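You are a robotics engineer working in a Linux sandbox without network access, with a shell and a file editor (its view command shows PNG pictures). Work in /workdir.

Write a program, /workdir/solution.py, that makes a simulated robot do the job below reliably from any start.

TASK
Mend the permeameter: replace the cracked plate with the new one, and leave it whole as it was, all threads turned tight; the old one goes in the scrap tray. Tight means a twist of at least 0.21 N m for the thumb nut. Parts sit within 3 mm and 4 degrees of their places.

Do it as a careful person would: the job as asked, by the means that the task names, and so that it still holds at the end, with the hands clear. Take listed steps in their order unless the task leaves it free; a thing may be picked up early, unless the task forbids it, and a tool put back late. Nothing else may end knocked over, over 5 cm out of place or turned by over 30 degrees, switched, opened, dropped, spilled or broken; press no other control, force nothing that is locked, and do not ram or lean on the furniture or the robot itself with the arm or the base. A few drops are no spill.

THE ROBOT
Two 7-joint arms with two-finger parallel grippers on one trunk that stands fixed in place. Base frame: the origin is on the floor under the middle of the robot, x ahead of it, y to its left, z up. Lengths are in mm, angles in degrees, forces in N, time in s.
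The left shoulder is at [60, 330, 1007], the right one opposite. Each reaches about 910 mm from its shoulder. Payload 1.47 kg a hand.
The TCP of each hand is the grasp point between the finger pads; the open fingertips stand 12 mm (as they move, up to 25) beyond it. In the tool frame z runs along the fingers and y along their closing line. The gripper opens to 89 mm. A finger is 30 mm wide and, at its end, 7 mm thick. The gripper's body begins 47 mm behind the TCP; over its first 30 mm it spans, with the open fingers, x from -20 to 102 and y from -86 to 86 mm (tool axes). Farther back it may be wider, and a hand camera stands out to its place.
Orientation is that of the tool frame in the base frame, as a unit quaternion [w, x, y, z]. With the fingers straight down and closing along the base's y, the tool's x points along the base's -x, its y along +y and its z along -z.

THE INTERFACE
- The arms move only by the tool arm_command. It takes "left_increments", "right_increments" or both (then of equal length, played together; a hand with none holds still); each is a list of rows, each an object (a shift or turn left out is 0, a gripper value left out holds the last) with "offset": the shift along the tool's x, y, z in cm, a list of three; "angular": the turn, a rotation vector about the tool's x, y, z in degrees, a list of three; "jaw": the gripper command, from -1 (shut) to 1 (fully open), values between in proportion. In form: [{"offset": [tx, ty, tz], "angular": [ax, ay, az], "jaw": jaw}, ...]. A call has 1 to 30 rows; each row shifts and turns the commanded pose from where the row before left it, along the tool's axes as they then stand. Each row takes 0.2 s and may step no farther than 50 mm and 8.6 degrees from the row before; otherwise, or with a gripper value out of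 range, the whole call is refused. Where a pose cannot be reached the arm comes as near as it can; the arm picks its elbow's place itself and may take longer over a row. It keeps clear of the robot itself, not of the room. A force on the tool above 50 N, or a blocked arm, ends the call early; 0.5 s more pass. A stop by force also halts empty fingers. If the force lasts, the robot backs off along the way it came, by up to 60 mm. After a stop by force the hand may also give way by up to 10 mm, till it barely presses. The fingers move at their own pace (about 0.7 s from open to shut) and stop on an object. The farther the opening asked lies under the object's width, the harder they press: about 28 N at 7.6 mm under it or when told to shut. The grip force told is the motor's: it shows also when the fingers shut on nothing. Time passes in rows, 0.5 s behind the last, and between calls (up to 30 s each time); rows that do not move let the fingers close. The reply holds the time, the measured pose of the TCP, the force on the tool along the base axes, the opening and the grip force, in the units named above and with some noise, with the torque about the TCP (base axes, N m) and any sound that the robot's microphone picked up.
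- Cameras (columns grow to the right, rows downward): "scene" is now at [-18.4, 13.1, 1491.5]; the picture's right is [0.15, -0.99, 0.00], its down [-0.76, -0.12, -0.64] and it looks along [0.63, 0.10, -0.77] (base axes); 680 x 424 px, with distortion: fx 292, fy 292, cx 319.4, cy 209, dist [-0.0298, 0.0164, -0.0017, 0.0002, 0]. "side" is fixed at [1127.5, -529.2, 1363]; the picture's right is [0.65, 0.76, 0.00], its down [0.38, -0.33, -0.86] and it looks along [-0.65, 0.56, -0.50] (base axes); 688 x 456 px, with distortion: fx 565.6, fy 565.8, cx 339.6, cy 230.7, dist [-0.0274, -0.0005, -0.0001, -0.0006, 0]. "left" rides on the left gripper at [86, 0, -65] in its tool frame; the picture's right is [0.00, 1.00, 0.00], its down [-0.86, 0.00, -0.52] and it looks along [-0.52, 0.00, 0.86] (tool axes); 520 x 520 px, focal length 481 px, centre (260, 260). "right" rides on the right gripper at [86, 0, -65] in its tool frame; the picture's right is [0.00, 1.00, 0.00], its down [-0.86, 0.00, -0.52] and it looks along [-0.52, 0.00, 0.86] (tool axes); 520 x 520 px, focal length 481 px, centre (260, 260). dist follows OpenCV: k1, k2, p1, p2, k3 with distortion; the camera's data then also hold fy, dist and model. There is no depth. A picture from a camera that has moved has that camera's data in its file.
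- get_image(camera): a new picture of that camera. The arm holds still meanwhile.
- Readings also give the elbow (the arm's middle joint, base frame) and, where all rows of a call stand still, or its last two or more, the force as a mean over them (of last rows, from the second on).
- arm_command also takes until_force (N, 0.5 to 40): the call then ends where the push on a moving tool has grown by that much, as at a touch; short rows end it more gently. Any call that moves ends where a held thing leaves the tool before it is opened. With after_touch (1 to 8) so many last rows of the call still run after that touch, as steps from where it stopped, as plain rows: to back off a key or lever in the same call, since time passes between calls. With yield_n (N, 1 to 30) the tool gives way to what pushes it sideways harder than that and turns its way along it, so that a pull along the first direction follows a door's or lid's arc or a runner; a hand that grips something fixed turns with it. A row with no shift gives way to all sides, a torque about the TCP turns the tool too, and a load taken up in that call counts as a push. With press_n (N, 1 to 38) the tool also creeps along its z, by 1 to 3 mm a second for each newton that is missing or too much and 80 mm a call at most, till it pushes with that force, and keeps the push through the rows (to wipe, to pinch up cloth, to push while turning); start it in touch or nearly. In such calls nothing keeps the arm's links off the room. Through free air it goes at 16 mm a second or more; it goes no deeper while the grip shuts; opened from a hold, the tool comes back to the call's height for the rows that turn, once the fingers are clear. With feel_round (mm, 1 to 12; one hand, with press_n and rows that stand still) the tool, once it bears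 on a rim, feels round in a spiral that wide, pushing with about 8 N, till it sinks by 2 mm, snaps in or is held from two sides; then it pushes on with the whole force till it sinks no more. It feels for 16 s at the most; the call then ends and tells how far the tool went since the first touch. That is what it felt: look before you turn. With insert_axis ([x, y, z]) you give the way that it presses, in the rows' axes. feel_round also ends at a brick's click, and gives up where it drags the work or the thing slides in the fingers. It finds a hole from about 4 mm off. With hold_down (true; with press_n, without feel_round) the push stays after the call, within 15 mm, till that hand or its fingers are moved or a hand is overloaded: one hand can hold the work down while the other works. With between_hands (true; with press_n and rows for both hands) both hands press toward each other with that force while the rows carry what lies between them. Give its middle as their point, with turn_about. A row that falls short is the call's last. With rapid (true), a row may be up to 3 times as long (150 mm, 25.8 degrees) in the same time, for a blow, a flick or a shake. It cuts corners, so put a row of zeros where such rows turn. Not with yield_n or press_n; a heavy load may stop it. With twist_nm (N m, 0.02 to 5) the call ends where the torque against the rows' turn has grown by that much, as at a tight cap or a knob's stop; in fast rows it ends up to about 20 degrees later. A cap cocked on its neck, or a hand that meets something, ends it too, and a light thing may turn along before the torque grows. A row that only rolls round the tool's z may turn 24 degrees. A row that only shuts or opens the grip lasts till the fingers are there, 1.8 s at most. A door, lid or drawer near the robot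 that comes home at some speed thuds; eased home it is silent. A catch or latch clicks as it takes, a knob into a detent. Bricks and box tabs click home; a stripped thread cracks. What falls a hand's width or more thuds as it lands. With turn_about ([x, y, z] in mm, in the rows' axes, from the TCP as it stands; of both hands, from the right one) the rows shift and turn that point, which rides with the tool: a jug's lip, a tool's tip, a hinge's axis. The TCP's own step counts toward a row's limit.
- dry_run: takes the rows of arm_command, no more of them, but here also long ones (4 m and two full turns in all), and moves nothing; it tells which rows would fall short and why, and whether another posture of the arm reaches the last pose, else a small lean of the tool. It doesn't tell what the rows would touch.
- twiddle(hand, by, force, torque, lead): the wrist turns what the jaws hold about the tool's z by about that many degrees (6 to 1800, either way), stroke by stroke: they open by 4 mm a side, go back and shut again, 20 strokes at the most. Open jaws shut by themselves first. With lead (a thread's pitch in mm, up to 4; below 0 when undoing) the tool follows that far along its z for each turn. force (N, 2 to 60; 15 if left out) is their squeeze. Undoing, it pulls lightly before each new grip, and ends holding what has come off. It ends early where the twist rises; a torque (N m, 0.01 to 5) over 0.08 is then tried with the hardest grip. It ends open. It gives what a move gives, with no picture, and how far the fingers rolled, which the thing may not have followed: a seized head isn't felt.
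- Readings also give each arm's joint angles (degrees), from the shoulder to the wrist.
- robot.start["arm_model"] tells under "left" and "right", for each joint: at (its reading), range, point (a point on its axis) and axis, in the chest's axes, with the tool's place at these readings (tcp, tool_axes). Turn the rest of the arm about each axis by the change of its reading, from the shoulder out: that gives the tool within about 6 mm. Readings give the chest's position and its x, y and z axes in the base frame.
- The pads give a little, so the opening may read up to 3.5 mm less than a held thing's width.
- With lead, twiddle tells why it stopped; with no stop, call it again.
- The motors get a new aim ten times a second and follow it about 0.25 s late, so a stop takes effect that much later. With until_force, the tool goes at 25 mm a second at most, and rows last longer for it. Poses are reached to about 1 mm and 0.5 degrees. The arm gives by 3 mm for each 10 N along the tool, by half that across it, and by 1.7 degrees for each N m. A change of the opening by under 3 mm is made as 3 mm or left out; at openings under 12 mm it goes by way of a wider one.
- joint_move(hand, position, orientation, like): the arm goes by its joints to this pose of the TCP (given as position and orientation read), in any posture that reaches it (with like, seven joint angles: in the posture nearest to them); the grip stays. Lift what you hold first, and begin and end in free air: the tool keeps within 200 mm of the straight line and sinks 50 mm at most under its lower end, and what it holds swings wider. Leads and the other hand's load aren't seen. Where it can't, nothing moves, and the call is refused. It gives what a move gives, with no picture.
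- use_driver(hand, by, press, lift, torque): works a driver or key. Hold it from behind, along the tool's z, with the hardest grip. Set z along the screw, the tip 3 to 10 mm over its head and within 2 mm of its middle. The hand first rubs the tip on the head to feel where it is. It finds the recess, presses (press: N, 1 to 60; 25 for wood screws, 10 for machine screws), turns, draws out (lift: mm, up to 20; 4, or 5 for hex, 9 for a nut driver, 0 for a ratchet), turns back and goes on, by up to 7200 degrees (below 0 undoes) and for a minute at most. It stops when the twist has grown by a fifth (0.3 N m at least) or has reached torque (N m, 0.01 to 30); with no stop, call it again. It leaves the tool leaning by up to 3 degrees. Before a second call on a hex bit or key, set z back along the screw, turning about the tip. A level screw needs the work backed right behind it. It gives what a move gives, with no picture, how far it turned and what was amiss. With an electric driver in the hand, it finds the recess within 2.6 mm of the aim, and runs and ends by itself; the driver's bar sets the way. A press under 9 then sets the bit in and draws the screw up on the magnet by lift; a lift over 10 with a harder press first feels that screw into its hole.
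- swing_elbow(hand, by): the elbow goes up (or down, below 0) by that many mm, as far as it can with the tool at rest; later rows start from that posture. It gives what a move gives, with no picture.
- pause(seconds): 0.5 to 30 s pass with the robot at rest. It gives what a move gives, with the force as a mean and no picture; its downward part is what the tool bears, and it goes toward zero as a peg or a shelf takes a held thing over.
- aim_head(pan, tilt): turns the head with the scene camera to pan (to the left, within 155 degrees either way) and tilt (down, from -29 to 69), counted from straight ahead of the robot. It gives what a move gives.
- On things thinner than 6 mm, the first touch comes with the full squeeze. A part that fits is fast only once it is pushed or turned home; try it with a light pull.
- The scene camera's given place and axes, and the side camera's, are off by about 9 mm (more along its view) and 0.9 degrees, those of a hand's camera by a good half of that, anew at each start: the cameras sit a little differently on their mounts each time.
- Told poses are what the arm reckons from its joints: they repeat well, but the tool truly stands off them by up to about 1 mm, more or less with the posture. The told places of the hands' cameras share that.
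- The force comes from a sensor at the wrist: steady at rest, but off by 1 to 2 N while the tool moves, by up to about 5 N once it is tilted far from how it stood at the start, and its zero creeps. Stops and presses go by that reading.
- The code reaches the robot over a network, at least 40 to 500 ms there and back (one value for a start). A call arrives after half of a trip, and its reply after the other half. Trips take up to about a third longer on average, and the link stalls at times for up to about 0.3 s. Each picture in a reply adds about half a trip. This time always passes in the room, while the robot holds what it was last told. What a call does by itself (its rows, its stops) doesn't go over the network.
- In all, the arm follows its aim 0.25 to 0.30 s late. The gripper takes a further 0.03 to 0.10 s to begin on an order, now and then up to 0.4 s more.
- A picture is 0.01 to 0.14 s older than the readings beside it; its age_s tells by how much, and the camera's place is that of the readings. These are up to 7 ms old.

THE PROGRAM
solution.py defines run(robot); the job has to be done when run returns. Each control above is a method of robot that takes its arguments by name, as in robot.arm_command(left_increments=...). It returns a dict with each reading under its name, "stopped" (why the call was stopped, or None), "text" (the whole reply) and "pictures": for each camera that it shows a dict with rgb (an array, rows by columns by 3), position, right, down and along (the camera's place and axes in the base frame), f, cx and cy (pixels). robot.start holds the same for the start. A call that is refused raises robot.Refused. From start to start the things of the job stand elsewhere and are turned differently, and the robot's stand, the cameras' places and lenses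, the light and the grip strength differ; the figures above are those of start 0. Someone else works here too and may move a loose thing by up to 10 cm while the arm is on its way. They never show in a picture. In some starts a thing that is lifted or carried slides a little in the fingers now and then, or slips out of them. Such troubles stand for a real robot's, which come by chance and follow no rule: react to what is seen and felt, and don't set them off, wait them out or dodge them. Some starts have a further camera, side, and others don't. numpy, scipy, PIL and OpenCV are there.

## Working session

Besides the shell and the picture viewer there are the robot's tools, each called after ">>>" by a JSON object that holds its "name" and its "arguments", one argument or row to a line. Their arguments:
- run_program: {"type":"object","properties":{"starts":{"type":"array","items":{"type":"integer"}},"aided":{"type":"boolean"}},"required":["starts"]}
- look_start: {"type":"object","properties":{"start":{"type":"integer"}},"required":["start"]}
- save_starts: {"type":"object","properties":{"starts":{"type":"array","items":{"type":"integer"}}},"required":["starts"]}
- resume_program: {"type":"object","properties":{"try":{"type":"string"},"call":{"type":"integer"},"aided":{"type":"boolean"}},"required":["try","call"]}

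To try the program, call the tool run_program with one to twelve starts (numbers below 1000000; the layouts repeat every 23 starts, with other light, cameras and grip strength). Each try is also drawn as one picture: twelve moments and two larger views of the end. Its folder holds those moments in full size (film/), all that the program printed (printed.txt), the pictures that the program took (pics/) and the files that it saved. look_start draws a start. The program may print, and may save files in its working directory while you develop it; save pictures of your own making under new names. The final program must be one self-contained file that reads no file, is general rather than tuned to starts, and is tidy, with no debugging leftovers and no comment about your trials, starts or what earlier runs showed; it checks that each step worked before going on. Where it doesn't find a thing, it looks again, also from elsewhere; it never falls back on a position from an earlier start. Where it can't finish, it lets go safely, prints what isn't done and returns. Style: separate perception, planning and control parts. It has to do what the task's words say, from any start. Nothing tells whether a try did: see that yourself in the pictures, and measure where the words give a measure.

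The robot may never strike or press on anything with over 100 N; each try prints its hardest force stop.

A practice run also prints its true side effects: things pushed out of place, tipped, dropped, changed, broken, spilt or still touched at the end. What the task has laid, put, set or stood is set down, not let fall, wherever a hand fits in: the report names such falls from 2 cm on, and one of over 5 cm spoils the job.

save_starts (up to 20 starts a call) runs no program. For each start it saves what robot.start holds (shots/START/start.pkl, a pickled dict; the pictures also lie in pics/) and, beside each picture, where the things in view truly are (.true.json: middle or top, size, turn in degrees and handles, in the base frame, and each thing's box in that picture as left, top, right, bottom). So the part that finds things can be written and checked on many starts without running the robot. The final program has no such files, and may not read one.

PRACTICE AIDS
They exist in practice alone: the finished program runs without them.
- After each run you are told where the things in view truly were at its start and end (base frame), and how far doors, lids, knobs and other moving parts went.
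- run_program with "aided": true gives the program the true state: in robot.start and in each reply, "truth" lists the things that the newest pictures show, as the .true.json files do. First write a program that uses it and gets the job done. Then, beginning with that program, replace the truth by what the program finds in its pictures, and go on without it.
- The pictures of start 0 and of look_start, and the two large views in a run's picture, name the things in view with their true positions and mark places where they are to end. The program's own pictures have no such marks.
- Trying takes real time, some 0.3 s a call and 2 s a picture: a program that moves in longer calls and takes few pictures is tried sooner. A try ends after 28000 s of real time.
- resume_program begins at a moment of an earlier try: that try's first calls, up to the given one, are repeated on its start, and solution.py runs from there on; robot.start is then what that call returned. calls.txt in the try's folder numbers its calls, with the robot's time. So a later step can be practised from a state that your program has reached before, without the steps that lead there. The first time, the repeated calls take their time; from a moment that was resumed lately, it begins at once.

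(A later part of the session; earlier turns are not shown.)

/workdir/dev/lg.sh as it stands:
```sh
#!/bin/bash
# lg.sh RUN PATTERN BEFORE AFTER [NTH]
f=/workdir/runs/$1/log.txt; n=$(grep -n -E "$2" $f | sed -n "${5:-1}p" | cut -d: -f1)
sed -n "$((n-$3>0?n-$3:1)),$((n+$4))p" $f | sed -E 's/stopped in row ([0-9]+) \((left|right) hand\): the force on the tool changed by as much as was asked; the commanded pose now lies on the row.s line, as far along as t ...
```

>>> {"name": "run_program", "arguments": {
  "starts": [0,1,2,3,4,5,6,7,8,9,10,11],
  "aided": true
}}

```text
start 0: the program ran to its end; ended at 3223 s after 1549 calls; force stops 0; side effects: none; picture: runs/030_start0/film.png
truly, at the start (base frame, mm): cell base middle [598.0, -42.0, 795.0], turned 43.0 degrees; new plate middle [600.0, 135.0, 744.0], turned -49.0 degrees; brass soil ring middle [591.0, -49.0, 791.0], turned 43.0 degrees; cell head middle [591.0, -49.0, 832.0], turned 43.0 degrees; thumb nut middle [554.0, -83.0, 841.0], turned 43.0 degrees; thumb nut middle [627.0, -15.0, 841.0], turned 43.0 degrees; cracked plate middle [591.0, -49.0, 766.0], turned 43.0 degrees; scrap top [804.0, 101.0, 744.0], turned -1.0 degrees; cell leaflet middle [582.0, 397.0, 873.0], turned -7.0 degrees
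truly, at the end (base frame, mm): cell base middle [598.0, -42.0, 795.0], turned 43.0 degrees; new plate middle [600.0, 135.0, 744.0], turned -49.0 degrees; brass soil ring middle [592.0, -50.0, 791.0], turned 43.0 degrees; cell head middle [515.0, 65.0, 755.0], turned 78.0 degrees; thumb nut middle [467.0, -7.0, 748.0], turned -179.0 degrees; thumb nut middle [485.0, 184.0, 748.0], turned 71.0 degrees; cracked plate middle [591.0, -49.0, 766.0], turned 43.0 degrees; scrap top [804.0, 101.0, 744.0], turned -1.0 degrees; cell leaflet middle [338.0, 586.0, 873.0], turned 48.0 degrees
DROP thumb nut 90 [([82, 243, 10], 0)]
526s   dropped on purpose
DROP cell head 50 [([23, 135, 17], 129)]
592s   dropped on purpose
1372s   the head is nowhere to be seen
1671s   the arm was stopped: stopped in row 18 (left hand): the arm was blocked (upper arm on something outside); the commanded pose is now the measured one
2111s   the head is nowhere to be seen
2729s   the head is nowhere to be seen
3211s   the head is nowhere to be seen
3211s Not done take off the head
tilts [('cell ', 129)]
calls 1549 sim 3223.4 real 3399

start 1: the program ran to its end; ended at 3120 s after 1466 calls; force stops 0; side effects: none; picture: runs/030_start1/film.png
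truly, at the start (base frame, mm): cell base middle [685.0, -8.0, 795.0], turned -47.0 degrees; new plate middle [589.0, -243.0, 744.0], turned -162.0 degrees; brass soil ring middle [678.0, -1.0, 791.0], turned -47.0 degrees; cell head middle [678.0, -1.0, 832.0], turned -47.0 degrees; thumb nut middle [644.0, 36.0, 841.0], turned -47.0 degrees; thumb nut middle [712.0, -37.0, 841.0], turned -47.0 degrees; cracked plate middle [678.0, -1.0, 766.0], turned -47.0 degrees; scrap top [760.0, -270.0, 744.0], turned -90.0 degrees
truly, at the end (base frame, mm): cell base middle [685.0, -8.0, 795.0], turned -47.0 degrees; new plate middle [589.0, -243.0, 744.0], turned -162.0 degrees; brass soil ring middle [678.0, 0.0, 791.0], turned -47.0 degrees; cell head middle [599.0, -58.0, 755.0], turned -64.0 degrees; thumb nut middle [535.0, -44.0, 748.0], turned -78.0 degrees; thumb nut middle [701.0, -132.0, 748.0], turned 174.0 degrees; cracked plate middle [678.0, -1.0, 766.0], turned -47.0 degrees; scrap top [760.0, -270.0, 744.0], turned -90.0 degrees
DROP thumb nut 55 [([-111, 73, 9], 0)]
489s   dropped on purpose
DROP cell head 58 [([13, 97, 16], 129)]
555s   dropped on purpose
1052s   the head is nowhere to be seen
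1591s   the head is nowhere to be seen
2090s   the head is nowhere to be seen
2586s   the head is nowhere to be seen
3115s   the head is nowhere to be seen
3115s Not done take off the head
tilts [('cell ', 129)]
calls 1466 sim 3120.1 real 3176

start 2: the program ran to its end; ended at 1997 s after 826 calls; force stops 0; side effects: none; picture: runs/030_start2/film.png
truly, at the start (base frame, mm): cell base middle [636.0, 80.0, 795.0], turned -91.0 degrees; new plate middle [547.0, -64.0, 744.0], turned -99.0 degrees; brass soil ring middle [636.0, 90.0, 791.0], turned -91.0 degrees; cell head middle [636.0, 90.0, 832.0], turned -91.0 degrees; thumb nut middle [637.0, 140.0, 841.0], turned -91.0 degrees; thumb nut middle [635.0, 40.0, 841.0], turned -91.0 degrees; cracked plate middle [636.0, 90.0, 766.0], turned -91.0 degrees; scrap top [760.0, -170.0, 744.0], turned -90.0 degrees
truly, at the end (base frame, mm): cell base middle [636.0, 80.0, 795.0], turned -91.0 degrees; new plate middle [547.0, -64.0, 744.0], turned -99.0 degrees; brass soil ring middle [637.0, 90.0, 791.0], turned -91.0 degrees; cell head middle [529.0, 102.0, 755.0], turned -86.0 degrees; thumb nut middle [706.0, 370.0, 748.0], turned 143.0 degrees; thumb nut middle [739.0, 434.0, 748.0], turned -15.0 degrees; cracked plate middle [636.0, 90.0, 766.0], turned -91.0 degrees; scrap top [760.0, -170.0, 744.0], turned -90.0 degrees
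DROP thumb nut 39 [([-47, -44, 26], 0)]
493s   dropped on purpose
535s   the thumb nut has fallen over
DROP cell head 57 [([11, 107, 15], 129)]
643s   dropped on purpose
681s   the head has fallen over
681s   the head has fallen where no hand can grip it
1095s   the head is nowhere to be seen
1514s   the head is nowhere to be seen
1566s   the head has fallen over
1566s   the head has fallen where no hand can grip it
1982s   the head is nowhere to be seen
1982s Not done take off the head
tilts [('cell ', 129)]
calls 826 sim 1997.1 real 2168

start 3: the program ran to its end; ended at 830 s after 235 calls; force stops 0; side effects: wj core is still touched; picture: runs/030_start3/film.png
truly, at the start (base frame, mm): cell base middle [618.0, 212.0, 795.0], turned -137.0 degrees; new plate middle [754.0, -89.0, 744.0], turned 98.0 degrees; brass soil ring middle [625.0, 219.0, 791.0], turned -137.0 degrees; cell head middle [625.0, 219.0, 832.0], turned -137.0 degrees; thumb nut middle [661.0, 253.0, 841.0], turned -137.0 degrees; thumb nut middle [589.0, 185.0, 841.0], turned -137.0 degrees; cracked plate middle [625.0, 219.0, 766.0], turned -137.0 degrees; scrap top [582.0, -129.0, 744.0], turned 98.0 degrees; scrap tray middle [582.0, -129.0, 754.0], turned 98.0 degrees
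truly, at the end (base frame, mm): cell base middle [618.0, 212.0, 795.0], turned -137.0 degrees; new plate middle [754.0, -89.0, 744.0], turned 98.0 degrees; brass soil ring middle [319.0, 427.0, 1096.0], turned -143.0 degrees; cell head middle [683.0, 140.0, 761.0], turned -152.0 degrees; thumb nut middle [554.0, 411.0, 748.0], turned 129.0 degrees; thumb nut middle [548.0, 280.0, 748.0], turned -46.0 degrees; cracked plate middle [624.0, 219.0, 766.0], turned -135.0 degrees; scrap top [582.0, -129.0, 744.0], turned 98.0 degrees
DROP thumb nut 104 [([-14, 97, 9], 0)]
533s   dropped on purpose
DROP cell head 42 [([14, -23, 81], 148)]
611s   dropped on purpose
DROP brass soil ring 48 [([0, 8, 57], 14)]
687s   dropped on purpose
724s   the soil ring came down on something
739s   the soil ring came down on something
754s   the soil ring came down on something
774s   the soil ring came down on something
788s   the soil ring came down on something
788s Not done take off the soil ring
803s   the soil ring came down on something
804s   there is no room to put the soil ring down
808s   there is no room to put the soil ring down
811s   there is no room to put the soil ring down
815s   there is no room to put the soil ring down
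819s   there is no room to put the soil ring down
tilts [('brass', 7)]
calls 235 sim 829.4 real 1053

start 4: the program ran to its end; ended at 1081 s after 444 calls; force stops 1, the hardest at 50 N; side effects: none; picture: runs/030_start4/film.png
truly, at the start (base frame, mm): cell base middle [670.0, 10.0, 795.0], turned -129.0 degrees; new plate middle [818.0, 59.0, 744.0], turned -9.0 degrees; brass soil ring middle [676.0, 17.0, 791.0], turned -129.0 degrees; cell head middle [676.0, 17.0, 832.0], turned -129.0 degrees; thumb nut middle [707.0, 56.0, 841.0], turned -129.0 degrees; thumb nut middle [645.0, -22.0, 841.0], turned -129.0 degrees; cracked plate middle [676.0, 17.0, 766.0], turned -129.0 degrees; scrap top [656.0, -240.0, 744.0], turned 10.0 degrees; scrap tray middle [656.0, -240.0, 754.0], turned 10.0 degrees
truly, at the end (base frame, mm): cell base middle [670.0, 10.0, 795.0], turned -129.0 degrees; new plate middle [818.0, 59.0, 744.0], turned -9.0 degrees; brass soil ring middle [750.0, 280.0, 760.0], turned -90.0 degrees; cell head middle [732.0, 153.0, 761.0], turned 125.0 degrees; thumb nut middle [683.0, 321.0, 748.0], turned 120.0 degrees; thumb nut middle [595.0, 18.0, 748.0], turned -48.0 degrees; cracked plate middle [723.0, -47.0, 744.0], turned -141.0 degrees; scrap top [656.0, -240.0, 744.0], turned 10.0 degrees
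DROP thumb nut 74 [([-50, 64, 8], 0)]
502s   dropped on purpose
DROP cell head 59 [([1, -1, 92], 0)]
570s   dropped on purpose
DROP brass soil ring 61 [([2, 120, 27], 90)]
630s   dropped on purpose
664s   the soil ring has fallen over
DROP cracked plate 51 [([-21, -77, 4], 0)]
784s   dropped on purpose
853s   the cracked plate lies where this hand can't grip it
910s   the cracked plate lies where this hand can't grip it
966s   the cracked plate lies where this hand can't grip it
1021s   the cracked plate lies where this hand can't grip it
1077s   the cracked plate lies where this hand can't grip it
1077s Not done put the cracked plate in the scrap tray
tilts [('brass', 180)]
calls 444 sim 1080.7 real 1211

start 5: the program ran to its end; ended at 2080 s after 834 calls; force stops 0; side effects: none; picture: runs/030_start5/film.png
truly, at the start (base frame, mm): cell base middle [713.0, 177.0, 795.0], turned -132.0 degrees; new plate middle [663.0, -119.0, 744.0], turned 47.0 degrees; brass soil ring middle [720.0, 185.0, 791.0], turned -132.0 degrees; cell head middle [720.0, 185.0, 832.0], turned -132.0 degrees; thumb nut middle [754.0, 221.0, 841.0], turned -132.0 degrees; thumb nut middle [686.0, 148.0, 841.0], turned -132.0 degrees; cracked plate middle [720.0, 185.0, 766.0], turned -132.0 degrees; scrap top [810.0, -170.0, 744.0], turned -90.0 degrees
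truly, at the end (base frame, mm): 
DROP thumb nut 56 [([-74, -65, 9], 180)]
532s   dropped on purpose
577s   the thumb nut has fallen over
660s   the thumb nut has fallen over
737s   the thumb nut has fallen over
812s   the thumb nut has fallen over
855s   the thumb nut does not stay upright
889s   the thumb nut has fallen over
967s   the thumb nut has fallen over
1045s   the thumb nut has fallen over
1120s   the thumb nut has fallen over
1141s   the fingers closed to 16 mm, not on the thumb nut
1179s   the thumb nut has fallen over
1257s   the thumb nut has fallen over
1335s   the thumb nut has fallen over
1413s   the thumb nut has fallen over
1456s   the thumb nut does not stay upright
1490s   the thumb nut has fallen over
1566s   the thumb nut has fallen over
1642s   the thumb nut has fallen over
1719s   the thumb nut has fallen over
1761s   the thumb nut does not stay upright
1796s   the thumb nut has fallen over
1874s   the thumb nut has fallen over
1953s   the thumb nut has fallen over
2030s   the thumb nut has fallen over
2076s   the thumb nut does not stay upright
2076s Not done take off the thumb nut
tilts []
calls 834 sim 2079.7 real 2095

start 6: the program ran to its end; ended at 788 s after 271 calls; force stops 0; side effects: none; picture: runs/030_start6/film.png
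truly, at the start (base frame, mm): cell base middle [725.0, 253.0, 795.0], turned -160.0 degrees; new plate middle [552.0, 149.0, 744.0], turned -99.0 degrees; brass soil ring middle [735.0, 257.0, 791.0], turned -160.0 degrees; cell head middle [735.0, 257.0, 832.0], turned -160.0 degrees; thumb nut middle [781.0, 274.0, 841.0], turned -160.0 degrees; thumb nut middle [688.0, 239.0, 841.0], turned -160.0 degrees; cracked plate middle [735.0, 257.0, 766.0], turned -160.0 degrees; scrap top [706.0, -50.0, 744.0], turned -167.0 degrees
truly, at the end (base frame, mm): cell base middle [725.0, 254.0, 795.0], turned -160.0 degrees; new plate middle [552.0, 149.0, 744.0], turned -99.0 degrees; brass soil ring middle [734.0, 259.0, 791.0], turned -159.0 degrees; cell head middle [747.0, 393.0, 755.0], turned 164.0 degrees; thumb nut middle [749.0, 449.0, 748.0], turned -100.0 degrees; thumb nut middle [691.0, 166.0, 748.0], turned 10.0 degrees; cracked plate middle [735.0, 257.0, 766.0], turned -159.0 degrees; scrap top [706.0, -50.0, 744.0], turned -167.0 degrees
DROP thumb nut 72 [([-73, -69, 9], 0)]
525s   dropped on purpose
DROP cell head 57 [([59, 124, 16], 129)]
591s   dropped on purpose
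623s   the head has fallen over
623s   the head has fallen where no hand can grip it
661s   the head has fallen over
661s   the head has fallen where no hand can grip it
700s   the head has fallen over
700s   the head has fallen where no hand can grip it
738s   the head has fallen over
738s   the head has fallen where no hand can grip it
776s   the head has fallen over
776s   the head has fallen where no hand can grip it
776s Not done take off the head
tilts [('cell ', 129)]
calls 271 sim 787.7 real 1013

start 7: the program ran to its end; ended at 1012 s after 341 calls; force stops 0; side effects: wj plate old is still touched; picture: runs/030_start7/film.png
truly, at the start (base frame, mm): cell base middle [682.0, 142.0, 795.0], turned -133.0 degrees; new plate middle [794.0, -112.0, 744.0], turned -57.0 degrees; brass soil ring middle [688.0, 149.0, 791.0], turned -133.0 degrees; cell head middle [688.0, 149.0, 832.0], turned -133.0 degrees; thumb nut middle [723.0, 185.0, 841.0], turned -133.0 degrees; thumb nut middle [654.0, 113.0, 841.0], turned -133.0 degrees; cracked plate middle [689.0, 149.0, 766.0], turned -133.0 degrees; scrap top [585.0, -223.0, 744.0], turned 60.0 degrees; scrap tray middle [585.0, -223.0, 754.0], turned 60.0 degrees
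truly, at the end (base frame, mm): cell base middle [682.0, 142.0, 795.0], turned -133.0 degrees; new plate middle [794.0, -112.0, 744.0], turned -57.0 degrees; brass soil ring middle [702.0, 374.0, 760.0], turned 151.0 degrees; cell head middle [592.0, 216.0, 763.0], turned -143.0 degrees; thumb nut middle [546.0, 292.0, 748.0], turned 176.0 degrees; thumb nut middle [554.0, 180.0, 749.0], turned -80.0 degrees; cracked plate middle [325.0, 436.0, 1108.0], turned -164.0 degrees; scrap top [585.0, -223.0, 744.0], turned 60.0 degrees
DROP thumb nut 102 [([-60, 99, 9], 0)]
529s   dropped on purpose
DROP cell head 38 [([-17, 116, 24], 5)]
606s   dropped on purpose
DROP brass soil ring 38 [([48, -91, 28], 90)]
683s   dropped on purpose
726s   the soil ring has fallen over
DROP cracked plate 53 [([-23, -61, 17], 27)]
860s   dropped on purpose
905s   the cracked plate has fallen over
938s   the cracked plate came down on something
952s   the cracked plate came down on something
971s   the cracked plate came down on something
991s   the cracked plate came down on something
992s   there is no room to put the cracked plate down
992s Not done put the cracked plate in the scrap tray
994s   there is no room to put the cracked plate down
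998s   there is no room to put the cracked plate down
1000s   there is no room to put the cracked plate down
1002s   there is no room to put the cracked plate down
1004s   there is no room to put the cracked plate down
1006s   there is no room to put the cracked plate down
tilts [('cell ', 5), ('thumb', 5), ('crack', 31)]
calls 341 sim 1012.2 real 1182

start 8: the program ran to its end; ended at 1899 s after 834 calls; force stops 0; side effects: none; picture: runs/030_start8/film.png
truly, at the start (base frame, mm): cell base middle [632.0, 91.0, 795.0], turned -80.0 degrees; new plate middle [764.0, 86.0, 744.0], turned 149.0 degrees; brass soil ring middle [630.0, 101.0, 791.0], turned -80.0 degrees; cell head middle [630.0, 101.0, 832.0], turned -80.0 degrees; thumb nut middle [621.0, 150.0, 841.0], turned -80.0 degrees; thumb nut middle [639.0, 52.0, 841.0], turned -80.0 degrees; cracked plate middle [630.0, 101.0, 766.0], turned -80.0 degrees; scrap top [760.0, -170.0, 744.0], turned -90.0 degrees; scrap tray middle [760.0, -170.0, 754.0], turned -90.0 degrees
truly, at the end (base frame, mm): cell base middle [632.0, 91.0, 795.0], turned -80.0 degrees; new plate middle [765.0, 85.0, 744.0], turned 147.0 degrees; brass soil ring middle [630.0, 101.0, 791.0], turned -80.0 degrees; cell head middle [630.0, 101.0, 832.0], turned -80.0 degrees; thumb nut middle [646.0, -51.0, 748.0], turned 107.0 degrees; thumb nut middle [551.0, 318.0, 748.0], turned 21.0 degrees; cracked plate middle [630.0, 101.0, 766.0], turned -80.0 degrees; scrap top [760.0, -170.0, 744.0], turned -90.0 degrees
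DROP thumb nut 87 [([5, -132, 9], 180)]
495s   dropped on purpose
536s   the thumb nut has fallen over
607s   the thumb nut has fallen over
676s   the thumb nut has fallen over
744s   the thumb nut has fallen over
784s   the thumb nut does not stay upright
814s   the thumb nut has fallen over
883s   the thumb nut has fallen over
952s   the thumb nut has fallen over
1023s   the thumb nut has fallen over
1063s   the thumb nut does not stay upright
1093s   the thumb nut has fallen over
1161s   the thumb nut has fallen over
1229s   the thumb nut has fallen over
1298s   the thumb nut has fallen over
1337s   the thumb nut does not stay upright
1366s   the thumb nut has fallen over
1436s   the thumb nut has fallen over
1507s   the thumb nut has fallen over
1577s   the thumb nut has fallen over
1616s   the thumb nut does not stay upright
1646s   the thumb nut has fallen over
1715s   the thumb nut has fallen over
1785s   the thumb nut has fallen over
1855s   the thumb nut has fallen over
1896s   the thumb nut does not stay upright
1896s Not done take off the thumb nut
tilts [('thumb', 180)]
calls 834 sim 1898.9 real 1980

start 9: the program ran to its end; ended at 3409 s after 1698 calls; force stops 0; side effects: none; picture: runs/030_start9/film.png
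truly, at the start (base frame, mm): cell base middle [601.0, 147.0, 795.0], turned -124.0 degrees; new plate middle [763.0, 97.0, 744.0], turned -19.0 degrees; brass soil ring middle [606.0, 156.0, 791.0], turned -124.0 degrees; cell head middle [606.0, 156.0, 832.0], turned -124.0 degrees; thumb nut middle [634.0, 197.0, 841.0], turned -124.0 degrees; thumb nut middle [579.0, 114.0, 841.0], turned -124.0 degrees; cracked plate middle [606.0, 156.0, 766.0], turned -124.0 degrees; scrap top [670.0, -63.0, 744.0], turned 93.0 degrees; scrap tray middle [670.0, -63.0, 754.0], turned 93.0 degrees
truly, at the end (base frame, mm): cell base middle [601.0, 147.0, 795.0], turned -123.0 degrees; new plate middle [763.0, 97.0, 744.0], turned -19.0 degrees; brass soil ring middle [749.0, 240.0, 760.0], turned -33.0 degrees; cell head middle [659.0, 122.0, 760.0], turned -124.0 degrees; thumb nut middle [639.0, 419.0, 748.0], turned -170.0 degrees; thumb nut middle [558.0, 192.0, 756.0], turned 166.0 degrees; cracked plate middle [607.0, 156.0, 766.0], turned -123.0 degrees; scrap top [670.0, -63.0, 744.0], turned 93.0 degrees
DROP thumb nut 106 [([3, 61, 17], 138)]
507s   dropped on purpose
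DROP cell head 60 [([-1, -61, 21], 155)]
637s   dropped on purpose
1178s   the head is nowhere to be seen
1564s   the head has fallen over
1564s   the head has fallen where no hand can grip it
2119s   the head is nowhere to be seen
2672s   the head is nowhere to be seen
DROP brass soil ring 57 [([18, -1, 63], 103)]
3187s   dropped on purpose
3219s   the soil ring has fallen over
3298s   something is in the hand's way
3319s   something is in the hand's way
3340s   something is in the hand's way
3362s   something is in the hand's way
3383s   something is in the hand's way
3404s   something is in the hand's way
3404s Not done put the cracked plate in the scrap tray
tilts [('cell ', 155), ('thumb', 138)]
calls 1698 sim 3409.2 real 3334

start 10: the program ran to its end; ended at 948 s after 317 calls; force stops 0; side effects: none; picture: runs/030_start10/film.png
truly, at the start (base frame, mm): cell base middle [649.0, 10.0, 795.0], turned -75.0 degrees; new plate middle [770.0, -27.0, 744.0], turned 103.0 degrees; brass soil ring middle [646.0, 20.0, 791.0], turned -75.0 degrees; cell head middle [646.0, 20.0, 832.0], turned -75.0 degrees; thumb nut middle [633.0, 68.0, 841.0], turned -75.0 degrees; thumb nut middle [659.0, -29.0, 841.0], turned -75.0 degrees; cracked plate middle [646.0, 20.0, 766.0], turned -75.0 degrees; scrap top [760.0, -270.0, 744.0], turned -90.0 degrees
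truly, at the end (base frame, mm): cell base middle [649.0, 10.0, 795.0], turned -75.0 degrees; new plate middle [770.0, -27.0, 744.0], turned 103.0 degrees; brass soil ring middle [729.0, 103.0, 760.0], turned -43.0 degrees; cell head middle [599.0, 300.0, 761.0], turned 17.0 degrees; thumb nut middle [735.0, 235.0, 748.0], turned 132.0 degrees; thumb nut middle [575.0, -54.0, 748.0], turned -45.0 degrees; cracked plate middle [615.0, 12.0, 773.0], turned -87.0 degrees; scrap top [760.0, -270.0, 744.0], turned -90.0 degrees
DROP thumb nut 95 [([-53, 88, 9], 0)]
501s   dropped on purpose
DROP cell head 47 [([0, -1, 93], 0)]
575s   dropped on purpose
DROP brass soil ring 38 [([58, -102, 21], 180)]
645s   dropped on purpose
DROP cracked plate 46 [([0, 32, 34], 26)]
740s   dropped on purpose
768s   the cracked plate is not on the cell
810s   the fingers came down on something beside the cracked plate
850s   the cracked plate has fallen over
870s   something is in the hand's way
913s   the fingers came down on something beside the cracked plate
942s   the cracked plate is not on the cell
942s Not done put the cracked plate in the scrap tray
tilts [('brass', 180), ('crack', 26)]
calls 317 sim 947.9 real 1094

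start 11: the program ran to its end; ended at 982 s after 376 calls; force stops 0; side effects: none; picture: runs/030_start11/film.png
truly, at the start (base frame, mm): cell base middle [677.0, 69.0, 795.0], turned -26.0 degrees; new plate middle [572.0, -55.0, 744.0], turned 87.0 degrees; brass soil ring middle [668.0, 74.0, 791.0], turned -26.0 degrees; cell head middle [668.0, 74.0, 832.0], turned -26.0 degrees; thumb nut middle [623.0, 96.0, 841.0], turned -26.0 degrees; thumb nut middle [713.0, 52.0, 841.0], turned -26.0 degrees; cracked plate middle [668.0, 74.0, 766.0], turned -26.0 degrees; scrap top [725.0, -136.0, 744.0], turned -75.0 degrees
truly, at the end (base frame, mm): cell base middle [677.0, 69.0, 795.0], turned -26.0 degrees; new plate middle [572.0, -55.0, 744.0], turned 87.0 degrees; brass soil ring middle [553.0, 356.0, 760.0], turned 154.0 degrees; cell head middle [733.0, 297.0, 761.0], turned -82.0 degrees; thumb nut middle [549.0, 248.0, 748.0], turned -70.0 degrees; thumb nut middle [613.0, 331.0, 748.0], turned 107.0 degrees; cracked plate middle [725.0, -136.0, 748.0], turned -127.0 degrees; scrap top [725.0, -136.0, 744.0], turned -75.0 degrees
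DROP thumb nut 62 []
526s   dropped on purpose
564s   the thumb nut has fallen over
DROP cell head 31 [([0, 0, 93], 0)]
661s   dropped on purpose
DROP brass soil ring 59 [([24, -89, 28], 90)]
721s   dropped on purpose
756s   the soil ring has fallen over
DROP cracked plate 50 [([-7, 80, 5], 0)]
866s   dropped on purpose
tilts [('thumb', 180)]
calls 376 sim 982.4 real 1162
```

```bash
cd /workdir; for s in 0 1 2 3 4 5 6 7 8 9 10 11; do echo "== $s"; grep -E "find_fallen|plan_rescue" runs/030_start$s/log.txt | cut -c7-170 | awk '!/NONE/ || n++<2' | head -9; done; W=200 dev/lg.sh 030_start0 "upper arm" 6 2 | head -14
```

```text
== 0
find_fallen #137 (8 pictures, 3 s): thumb nut at [481.  -19.8 746.5] tilt 0 ERR [-1.  -0.8 -1.5] ttilt 0
find_fallen #180 (8 pictures, 18 s): cell head NONE truth [([515.0, 65.0, 755.0], 129)] middle [540.3   4.2 738.1]
find_fallen #201 (6 pictures, 24 s): cell head NONE truth [([515.0, 65.0, 755.0], 129)] middle [525.   70.  738.1]
== 1
find_fallen #116 (8 pictures, 2 s): thumb nut at [558.6 -32.6 746.6] tilt 0 ERR [ 0.6 -0.6 -1.4] ttilt 0
find_fallen #159 (8 pictures, 16 s): cell head NONE truth [([599.0, -58.0, 755.0], 129)] middle [619.9 -55.2 739.1]
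find_fallen #180 (6 pictures, 8 s): cell head NONE truth [([599.0, -58.0, 755.0], 129)] middle [585.  -60.  739.1]
== 2
find_fallen #113 (8 pictures, 6 s): thumb nut at [677.5  39.1 766.2] tilt 0 ERR [-0.5 -1.9  0.2] ttilt 0
plan_rescue left tool tilt 0 release lean 0 swing [ 0.1 -0.4  0. ]
plan_rescue left tool tilt 0 release lean 0 swing [ 0.1 -0.4  0. ]
plan_rescue right None
find_fallen #151 (8 pictures, 4 s): thumb nut at [706.3 368.5 748.1] tilt 0 ERR [ 0.3 -1.5  0.1] ttilt 0
find_fallen #194 (8 pictures, 15 s): cell head at [521.  100.2 761.4] tilt 52 ERR [-8.  -1.8  6.4] ttilt 129
plan_rescue left None
plan_rescue left None
plan_rescue right None
== 3
find_fallen #117 (8 pictures, 6 s): thumb nut at [553.5 411.2 746.4] tilt 1 ERR [-0.5  0.2 -1.6] ttilt 0
find_fallen #160 (8 pictures, 5 s): cell head at [683.2 139.6 759.8] tilt 0 ERR [ 0.2 -0.4 -1.2] ttilt 0
== 4
find_fallen #120 (8 pictures, 4 s): thumb nut at [595.3  16.7 747.3] tilt 0 ERR [ 0.3 -1.3 -0.7] ttilt 0
find_fallen #198 (8 pictures, 3 s): brass soil ring at [584.   93.6 766.3] tilt 90 ERR [-0.  -0.4 -0.7] ttilt 90
plan_rescue left tool tilt 15 release lean 53 swing [ 8.1 12.3 -0. ]
plan_rescue left tool tilt 15 release lean 53 swing [ 8.1 12.3 -0. ]
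plan_rescue right tool tilt 30 release lean 45 swing [-16.6 -25.4   0. ]
find_fallen #235 (8 pictures, 11 s): brass soil ring at [749.9 279.6 759.5] tilt 0 ERR [-0.1 -0.4 -0.5] ttilt 180
find_fallen #287 (8 pictures, 8 s): cracked plate at [723.2 -47.6 743.3] tilt 0 ERR [ 0.2 -0.6 -0.7] ttilt 0
find_fallen #337 (8 pictures, 2 s): cracked plate at [723.3 -46.7 744.1] tilt 0 ERR [0.3 0.3 0.1] ttilt 0
find_fallen #371 (8 pictures, 2 s): cracked plate at [723.4 -46.7 744.2] tilt 0 ERR [0.4 0.3 0.2] ttilt 0
== 5
find_fallen #123 (8 pictures, 10 s): thumb nut at [719.4  85.  742.4] tilt 0 ERR [ 0.4 -1.  -5.6] ttilt 180
plan_rescue left tool tilt 0 release lean 0 swing [-0.3  0.1  0. ]
plan_rescue left tool tilt 0 release lean 0 swing [-0.3  0.1  0. ]
plan_rescue right None
find_fallen #161 (8 pictures, 4 s): thumb nut at [646.7 446.3 742.3] tilt 1
plan_rescue left tool tilt 1 release lean 0 swing [-0.4  0.3  0. ]
plan_rescue left tool tilt 1 release lean 0 swing [-0.4  0.3  0. ]
plan_rescue right None
find_fallen #198 (8 pictures, 3 s): thumb nut at [647.5 447.2 742.4] tilt 0 ERR [ 0.5 -0.8 -5.6] ttilt 180
== 6
find_fallen #115 (8 pictures, 9 s): thumb nut at [691.4 164.5 746.6] tilt 0 ERR [ 0.4 -1.5 -1.4] ttilt 0
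find_fallen #158 (8 pictures, 7 s): cell head at [749.6 399.6 760.6] tilt 51 ERR [2.6 6.6 5.6] ttilt 129
plan_rescue left None
plan_rescue left None
plan_rescue right None
find_fallen #186 (8 pictures, 12 s): cell head at [749.6 399.6 760.4] tilt 51 ERR [2.6 6.6 5.4] ttilt 129
plan_rescue left None
plan_rescue left None
plan_rescue right None
== 7
find_fallen #120 (8 pictures, 6 s): thumb nut at [545.3 292.4 746.6] tilt 0 ERR [-0.7  0.4 -1.4] ttilt 0
find_fallen #163 (8 pictures, 5 s): cell head at [591.2 215.5 761.9] tilt 5 ERR [-0.8 -0.5 -1.1] ttilt 5
find_fallen #206 (8 pictures, 6 s): brass soil ring at [788.2 121.9 766.2] tilt 89 ERR [ 0.2 -0.1 -0.8] ttilt 90
plan_rescue left tool tilt 20 release lean 60 swing [ 14.  -14.4   0. ]
plan_rescue left tool tilt 20 release lean 60 swing [ 14.  -14.4   0. ]
plan_rescue right tool tilt 40 release lean 60 swing [ 28.3 -28.4   0. ]
find_fallen #243 (8 pictures, 9 s): brass soil ring at [702.6 373.6 758.8] tilt 0 ERR [ 0.6 -0.4 -1.2] ttilt 0
find_fallen #295 (8 pictures, 4 s): cracked plate at [716.7  91.3 754.9] tilt 26 ERR [-0.3  0.3 -1.1] ttilt 27
plan_rescue left tool tilt 4 release lean 30 swing [-4.3 -1.1  0. ]
== 8
find_fallen #117 (8 pictures, 7 s): thumb nut at [760.6 129.  742.3] tilt 0 ERR [ 0.6  0.  -5.7] ttilt 180
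plan_rescue left tool tilt 15 release lean 15 swing [-15.  -3.   0.]
plan_rescue left tool tilt 15 release lean 15 swing [-15.  -3.   0.]
plan_rescue right None
find_fallen #154 (8 pictures, 5 s): thumb nut at [553.2 317.7 742. ] tilt 0
plan_rescue left tool tilt 0 release lean 0 swing [ 0.1  0.2 -0. ]
plan_rescue left tool tilt 0 release lean 0 swing [ 0.1  0.2 -0. ]
plan_rescue right None
find_fallen #191 (8 pictures, 4 s): thumb nut at [551.1 317.5 742. ] tilt 0
== 9
find_fallen #120 (8 pictures, 17 s): thumb nut NONE truth [([639.0, 419.0, 748.0], 0), ([558.0, 192.0, 756.0], 138)] middle [539.7 224.  739.2]
find_fallen #141 (6 pictures, 4 s): thumb nut at [639.  419.2 747.1] tilt 0 ERR [ 0.   0.2 -0.9] ttilt 0
find_fallen #159 (6 pictures, 5 s): thumb nut NONE truth [([639.0, 419.0, 748.0], 0), ([558.0, 192.0, 756.0], 138)] middle [560.  195.  739.2]
find_fallen #673 (6 pictures, 6 s): cell head at [654.8 123.8 768.5] tilt 27 ERR [-3.2  1.8  8.5] ttilt 155
plan_rescue left None
plan_rescue left None
plan_rescue right None
find_fallen #1580 (8 pictures, 1 s): brass soil ring at [616.6 169.9 801.2] tilt 103 ERR [-0.4 -0.1 -0.8] ttilt 103
plan_rescue left tool tilt 28 release lean 53 swing [ 23.6 -15.    0. ]
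== 10
find_fallen #118 (8 pictures, 4 s): thumb nut at [575.1 -54.  746.5] tilt 0 ERR [ 0.1 -0.  -1.5] ttilt 0
find_fallen #197 (8 pictures, 9 s): brass soil ring at [729.6 103.7 758.9] tilt 0 ERR [ 0.6  0.7 -1.1] ttilt 180
find_fallen #280 (8 pictures, 11 s): cracked plate at [615.5  12.7 772.6] tilt 25 ERR [ 0.5  0.7 -0.4] ttilt 26
plan_rescue left tool tilt 25 release lean 0 swing [25.1 -3.8  0. ]
plan_rescue left tool tilt 25 release lean 0 swing [25.1 -3.8  0. ]
plan_rescue right tool tilt 25 release lean 0 swing [25.1 -3.8  0. ]
== 11
find_fallen #124 (8 pictures, 2 s): thumb nut at [781.8 215.1 742.2] tilt 0
plan_rescue left tool tilt 15 release lean 15 swing [ -2.2 -15.1   0. ]
plan_rescue left tool tilt 15 release lean 15 swing [ -2.2 -15.1   0. ]
plan_rescue right None
find_fallen #162 (8 pictures, 3 s): thumb nut at [548.6 247.7 747.3] tilt 0 ERR [-0.4 -0.3 -0.7] ttilt 0
find_fallen #240 (8 pictures, 5 s): brass soil ring at [684.9 163.6 766.4] tilt 90 ERR [-0.1 -0.4 -0.6] ttilt 90
plan_rescue left tool tilt 15 release lean 53 swing [-10.6  10.4   0. ]
plan_rescue left tool tilt 15 release lean 53 swing [-10.6  10.4   0. ]
plan_rescue right None
 find #708: cell head NONE 
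 find #711: cell head NONE 
 find #714: cell head NONE 
 find #717: cell head NONE 
 find #720: cell head NONE 
721 1666s r 17rows p[ 327.1 -427.7 1122.2] F[-0.3 -0.4 0.2] Mz 0.00 w 44.4 g 0 J 115,44,-154,75 [follow<move<hover<rest]
722 1671s l 18rows p[ 720.2 76.8 1038.9] F[ 0.2 1.1 -0.3] Mz -0.03 w 88.8 g 0 J 175,-59,-103,18 the left upper arm leant on something, up to 47 N | hardest press of base, trunk or arm so far: 42 N | s
##### 1671s the arm was stopped: stopped in row 18 (left hand): the arm was blocked (upper arm on something outside)
723 1675s l 18rows p[ 329.2 430.6 1119.3] F[-0.4 0.4 -0.5] Mz 0.00 w 88.8 g 0 J 65,-64,-38,67 the left upper arm leant on something, up to 22 N | hardest press of base, trunk or arm so far: 42 N | sto
```

```bash
cd /workdir && W=190 dev/lg.sh 030_start3 "came down" 19 12 | cut -c1-200; echo; W=190 dev/lg.sh 030_start7 "came down" 13 10 | cut -c1-200; echo; awk '{ if (match($0,/F\[[^]]*\]/)) { s=substr($0,RSTART+2,RLENGTH-3); n=split(s,a," "); m=0; for(i=1;i<=n;i++) if (a[i]^2>m) m=a[i]^2; if (m>36 || /leant|heard|touch/ && !/touch_down/) print substr($0,1,230) } }' runs/030_start0/log.txt | grep -v -E "twiddle|trim" | head -12
```

```text
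 find_cell #179: cell at [625.6 219.4 739. ] yaw 43.5 tilt 0.0 sup 0.91/224 pur 1.00 ERR [-0.2 0.1] z -1.0 yaw 0.5 
 find_on_cell #179: brass soil ring at [625. 229.6 779.1] yaw 43.3 tilt 12.4 sup 0.64/172 pur 1.00 ERR [5. 4.6] z 9.1 ttilt 14 
180 695s l 1rows p[625.6 219.5 911.2] F[ 0. 0.4 -0.3] Mz -0.01 w 67.2 g 0 J 16,23,-6,53 [follow<move<hover<over_seat]
181 696s l jaw p[625.6 219.5 911.2] F[ 0. 0.4 -0.3] Mz 0.00 w 67.2 g 0 J 16,23,-6,53 [jaws<over_seat<inspect<take_out]
 find_cell #183: cell at [625.6 219.3 739. ] yaw 43.5 tilt 0.0 sup 0.96/248 pur 0.97 ERR [-0.2 0.1] z -1.0 yaw 0.5 
 find_on_cell #183: brass soil ring at [626.7 230.4 781.2] yaw 43.4 tilt 13.0 sup 0.64/173 pur 1.00 ERR [6.7 5.4] z 11.2 ttilt 14 
184 704s l 23rows u5.0 p[627.2 231. 818.9] F[ 0.1 0.7 -0.6] Mz 0.00 w 67.2 g 0 J 15,30,-6,51 [feel<approach<grasp<take_out]
185 705s l jaw p[627.2 231. 819.2] F[-0.3 1. -0.5] Mz 0.01 w 54.8 g 28 J 15,30,-6,51 [jaws<shut_on<grasp<take_out]
186 708s l 6rows u10.0 p[627.2 231.4 831.1] F[-0.2 0.4 -2.8] Mz 0.00 w 54.8 g 28 J 15,29,-6,51 [feel<take_out<take_off]
 find_in_hand #188: brass soil ring NONE 
189 718s l 21rows p[625.6 466.7 812.9] F[ 0. 0.7 -3.1] Mz -0.01 w 54.8 g 28 J -9,32,-6,-3 [follow<carry<park<take_off]
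190 720s l 7rows u5.0 p[626.1 467. 788.9] F[ 0. 0.7 -2.5] Mz 0.00 w 54.8 g 28 J -9,34,-5,-3 [feel<approach<touch_down<put_down]
191 722s l 26rows u3.5 p[626. 466.8 787.6] F[ 0. 0.3 -2.3] Mz 0.00 w 54.8 g 28 J -9,34,-5,-3 TOUCH 5 [feel<touch_down<put_down<park]
##### 724s the soil ring came down on something
 find_in_hand #194: brass soil ring NONE 
195 733s l 15rows p[568.7 346.6 812.6] F[ 0.1 0.4 -2.9] Mz -0.01 w 54.8 g 28 J -4,20,2,-19 [follow<carry<park<recover]
196 736s l 11rows u5.0 p[568.6 346.8 788.4] F[ 0. 0.4 -2.8] Mz -0.01 w 54.8 g 28 J -4,23,2,-19 [feel<approach<touch_down<put_down]
197 738s l 26rows u3.5 p[568.7 346.6 787.5] F[-0.2 0.5 -2.5] Mz -0.01 w 54.8 g 28 J -4,23,2,-19 TOUCH 5 [feel<touch_down<put_down<park]
##### 739s the soil ring came down on something
 find_in_hand #200: brass soil ring NONE 
201 748s l 16rows p[553.3 475. 812.7] F[ 0.1 0.6 -2.7] Mz -0.01 w 54.8 g 28 J -2,21,-15,34 [follow<carry<park<recover]

 plan_rescue left tool tilt 4 release lean 30 swing [-4.3 -1.1 0. ]
 plan_rescue left tool tilt 4 release lean 30 swing [-4.3 -1.1 0. ]
 plan_rescue right tool tilt 17 release lean 30 swing [ 12.8 -10.8 0. ]
296 914s l 13rows p[719.8 90. 910.6] F[-0.3 0.1 -0.6] Mz 0.01 w 66.7 g 0 J -137,-70,104,-48 [follow<move<hover<stand_up]
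297 915s l jaw p[720.3 90.2 910.8] F[-0.6 -0.1 -0.2] Mz 0.00 w 66.7 g 0 J -137,-70,104,-48 [jaws<stand_up<retrieve<recover]
298 921s l 27rows u5.0 p[719.2 89.7 802.3] F[-0.3 -0.2 0. ] Mz 0.00 w 66.7 g 0 J -132,-77,107,-52 [feel<approach<stand_up<retrieve]
299 924s l 9rows u5.0 p[720.3 87.2 767.3] F[-0.3 -0.1 -0.1] Mz 0.00 w 66.7 g 0 J -132,-80,109,-52 [feel<approach<stand_up<retrieve]
300 925s l jaw p[720.4 86.9 767.8] F[-0.4 -0.5 0.1] Mz -0.01 w 52.9 g 28 J -132,-80,109,-52 [jaws<shut_on<stand_up<retrieve]
301 927s l 6rows p[719.8 87.1 787.8] F[-0.3 -0.1 -0.5] Mz 0.00 w 52.9 g 28 J -132,-78,108,-52 [follow<move<stand_up<retrieve]
302 932s l 15rows p[575.2 52.8 799.3] F[-0.8 0.7 -0.6] Mz -0.08 w 52.9 g 28 J -76,-84,98,2 [follow<carry<park<stand_up]
303 935s l 8rows u5.0 p[575.2 52.5 767.1] F[-0.6 0. -0.1] Mz -0.02 w 52.9 g 28 J -77,-87,101,2 [feel<approach<touch_down<put_down]
304 936s l 26rows u3.5 p[575. 52.4 767.1] F[-0.8 0.1 0.6] Mz -0.04 w 52.9 g 28 J -77,-87,101,2 TOUCH 5 [feel<touch_down<put_down<park]
##### 938s the cracked plate came down on something
 find_in_hand #307: cracked plate at [574.4 52.5 747.2] yaw -168.2 tilt 0.2 sup 0.81/86 pur 0.98 ERR [-0.6 -0.5] z -1.8 ttilt 1 held [-10.6 -0.3 16.9] change [-1.3 -0.3 -0.6]
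308 946s l 22rows p[672.7 293.6 801.4] F[-1. 0.2 -0.6] Mz -0.04 w 52.9 g 28 J -106,-82,98,-26 [follow<carry<park<recover]
309 949s l 8rows u5.0 p[672.7 293.8 770.9] F[-0.5 0.1 -0.5] Mz -0.03 w 52.9 g 28 J -107,-84,102,-27 [feel<approach<touch_down<put_down]
310 951s l 26rows u3.5 p[672.7 293.7 767.1] F[-0.6 0.1 0.1] Mz -0.02 w 52.9 g 28 J -107,-85,102,-27 TOUCH 8 [feel<touch_down<put_down<park]
##### 952s the cracked plate came down on something

722 1671s l 18rows  p[ 720.2   76.8 1038.9] F[ 0.2  1.1 -0.3] Mz -0.03 w 88.8 g 0 J 175,-59,-103,18 the left upper arm leant on something, up to 47 N | hardest press of base, trunk or arm so far: 42 N | stops so far: 1 | stopped i
723 1675s l 18rows  p[ 329.2  430.6 1119.3] F[-0.4  0.4 -0.5] Mz 0.00 w 88.8 g 0 J 65,-64,-38,67 the left upper arm leant on something, up to 22 N | hardest press of base, trunk or arm so far: 42 N | stops so far: 1 [follow<move<h
929 2083s l 15rows  p[ 759.9  452.9 1034.1] F[ 0.   0.2 -0.5] Mz 0.00 w 88.8 g 0 J 147,-67,-86,18 the left upper arm leant on something, up to 8 N | hardest press of base, trunk or arm so far: 42 N | stops so far: 1 [follow<move<h
```

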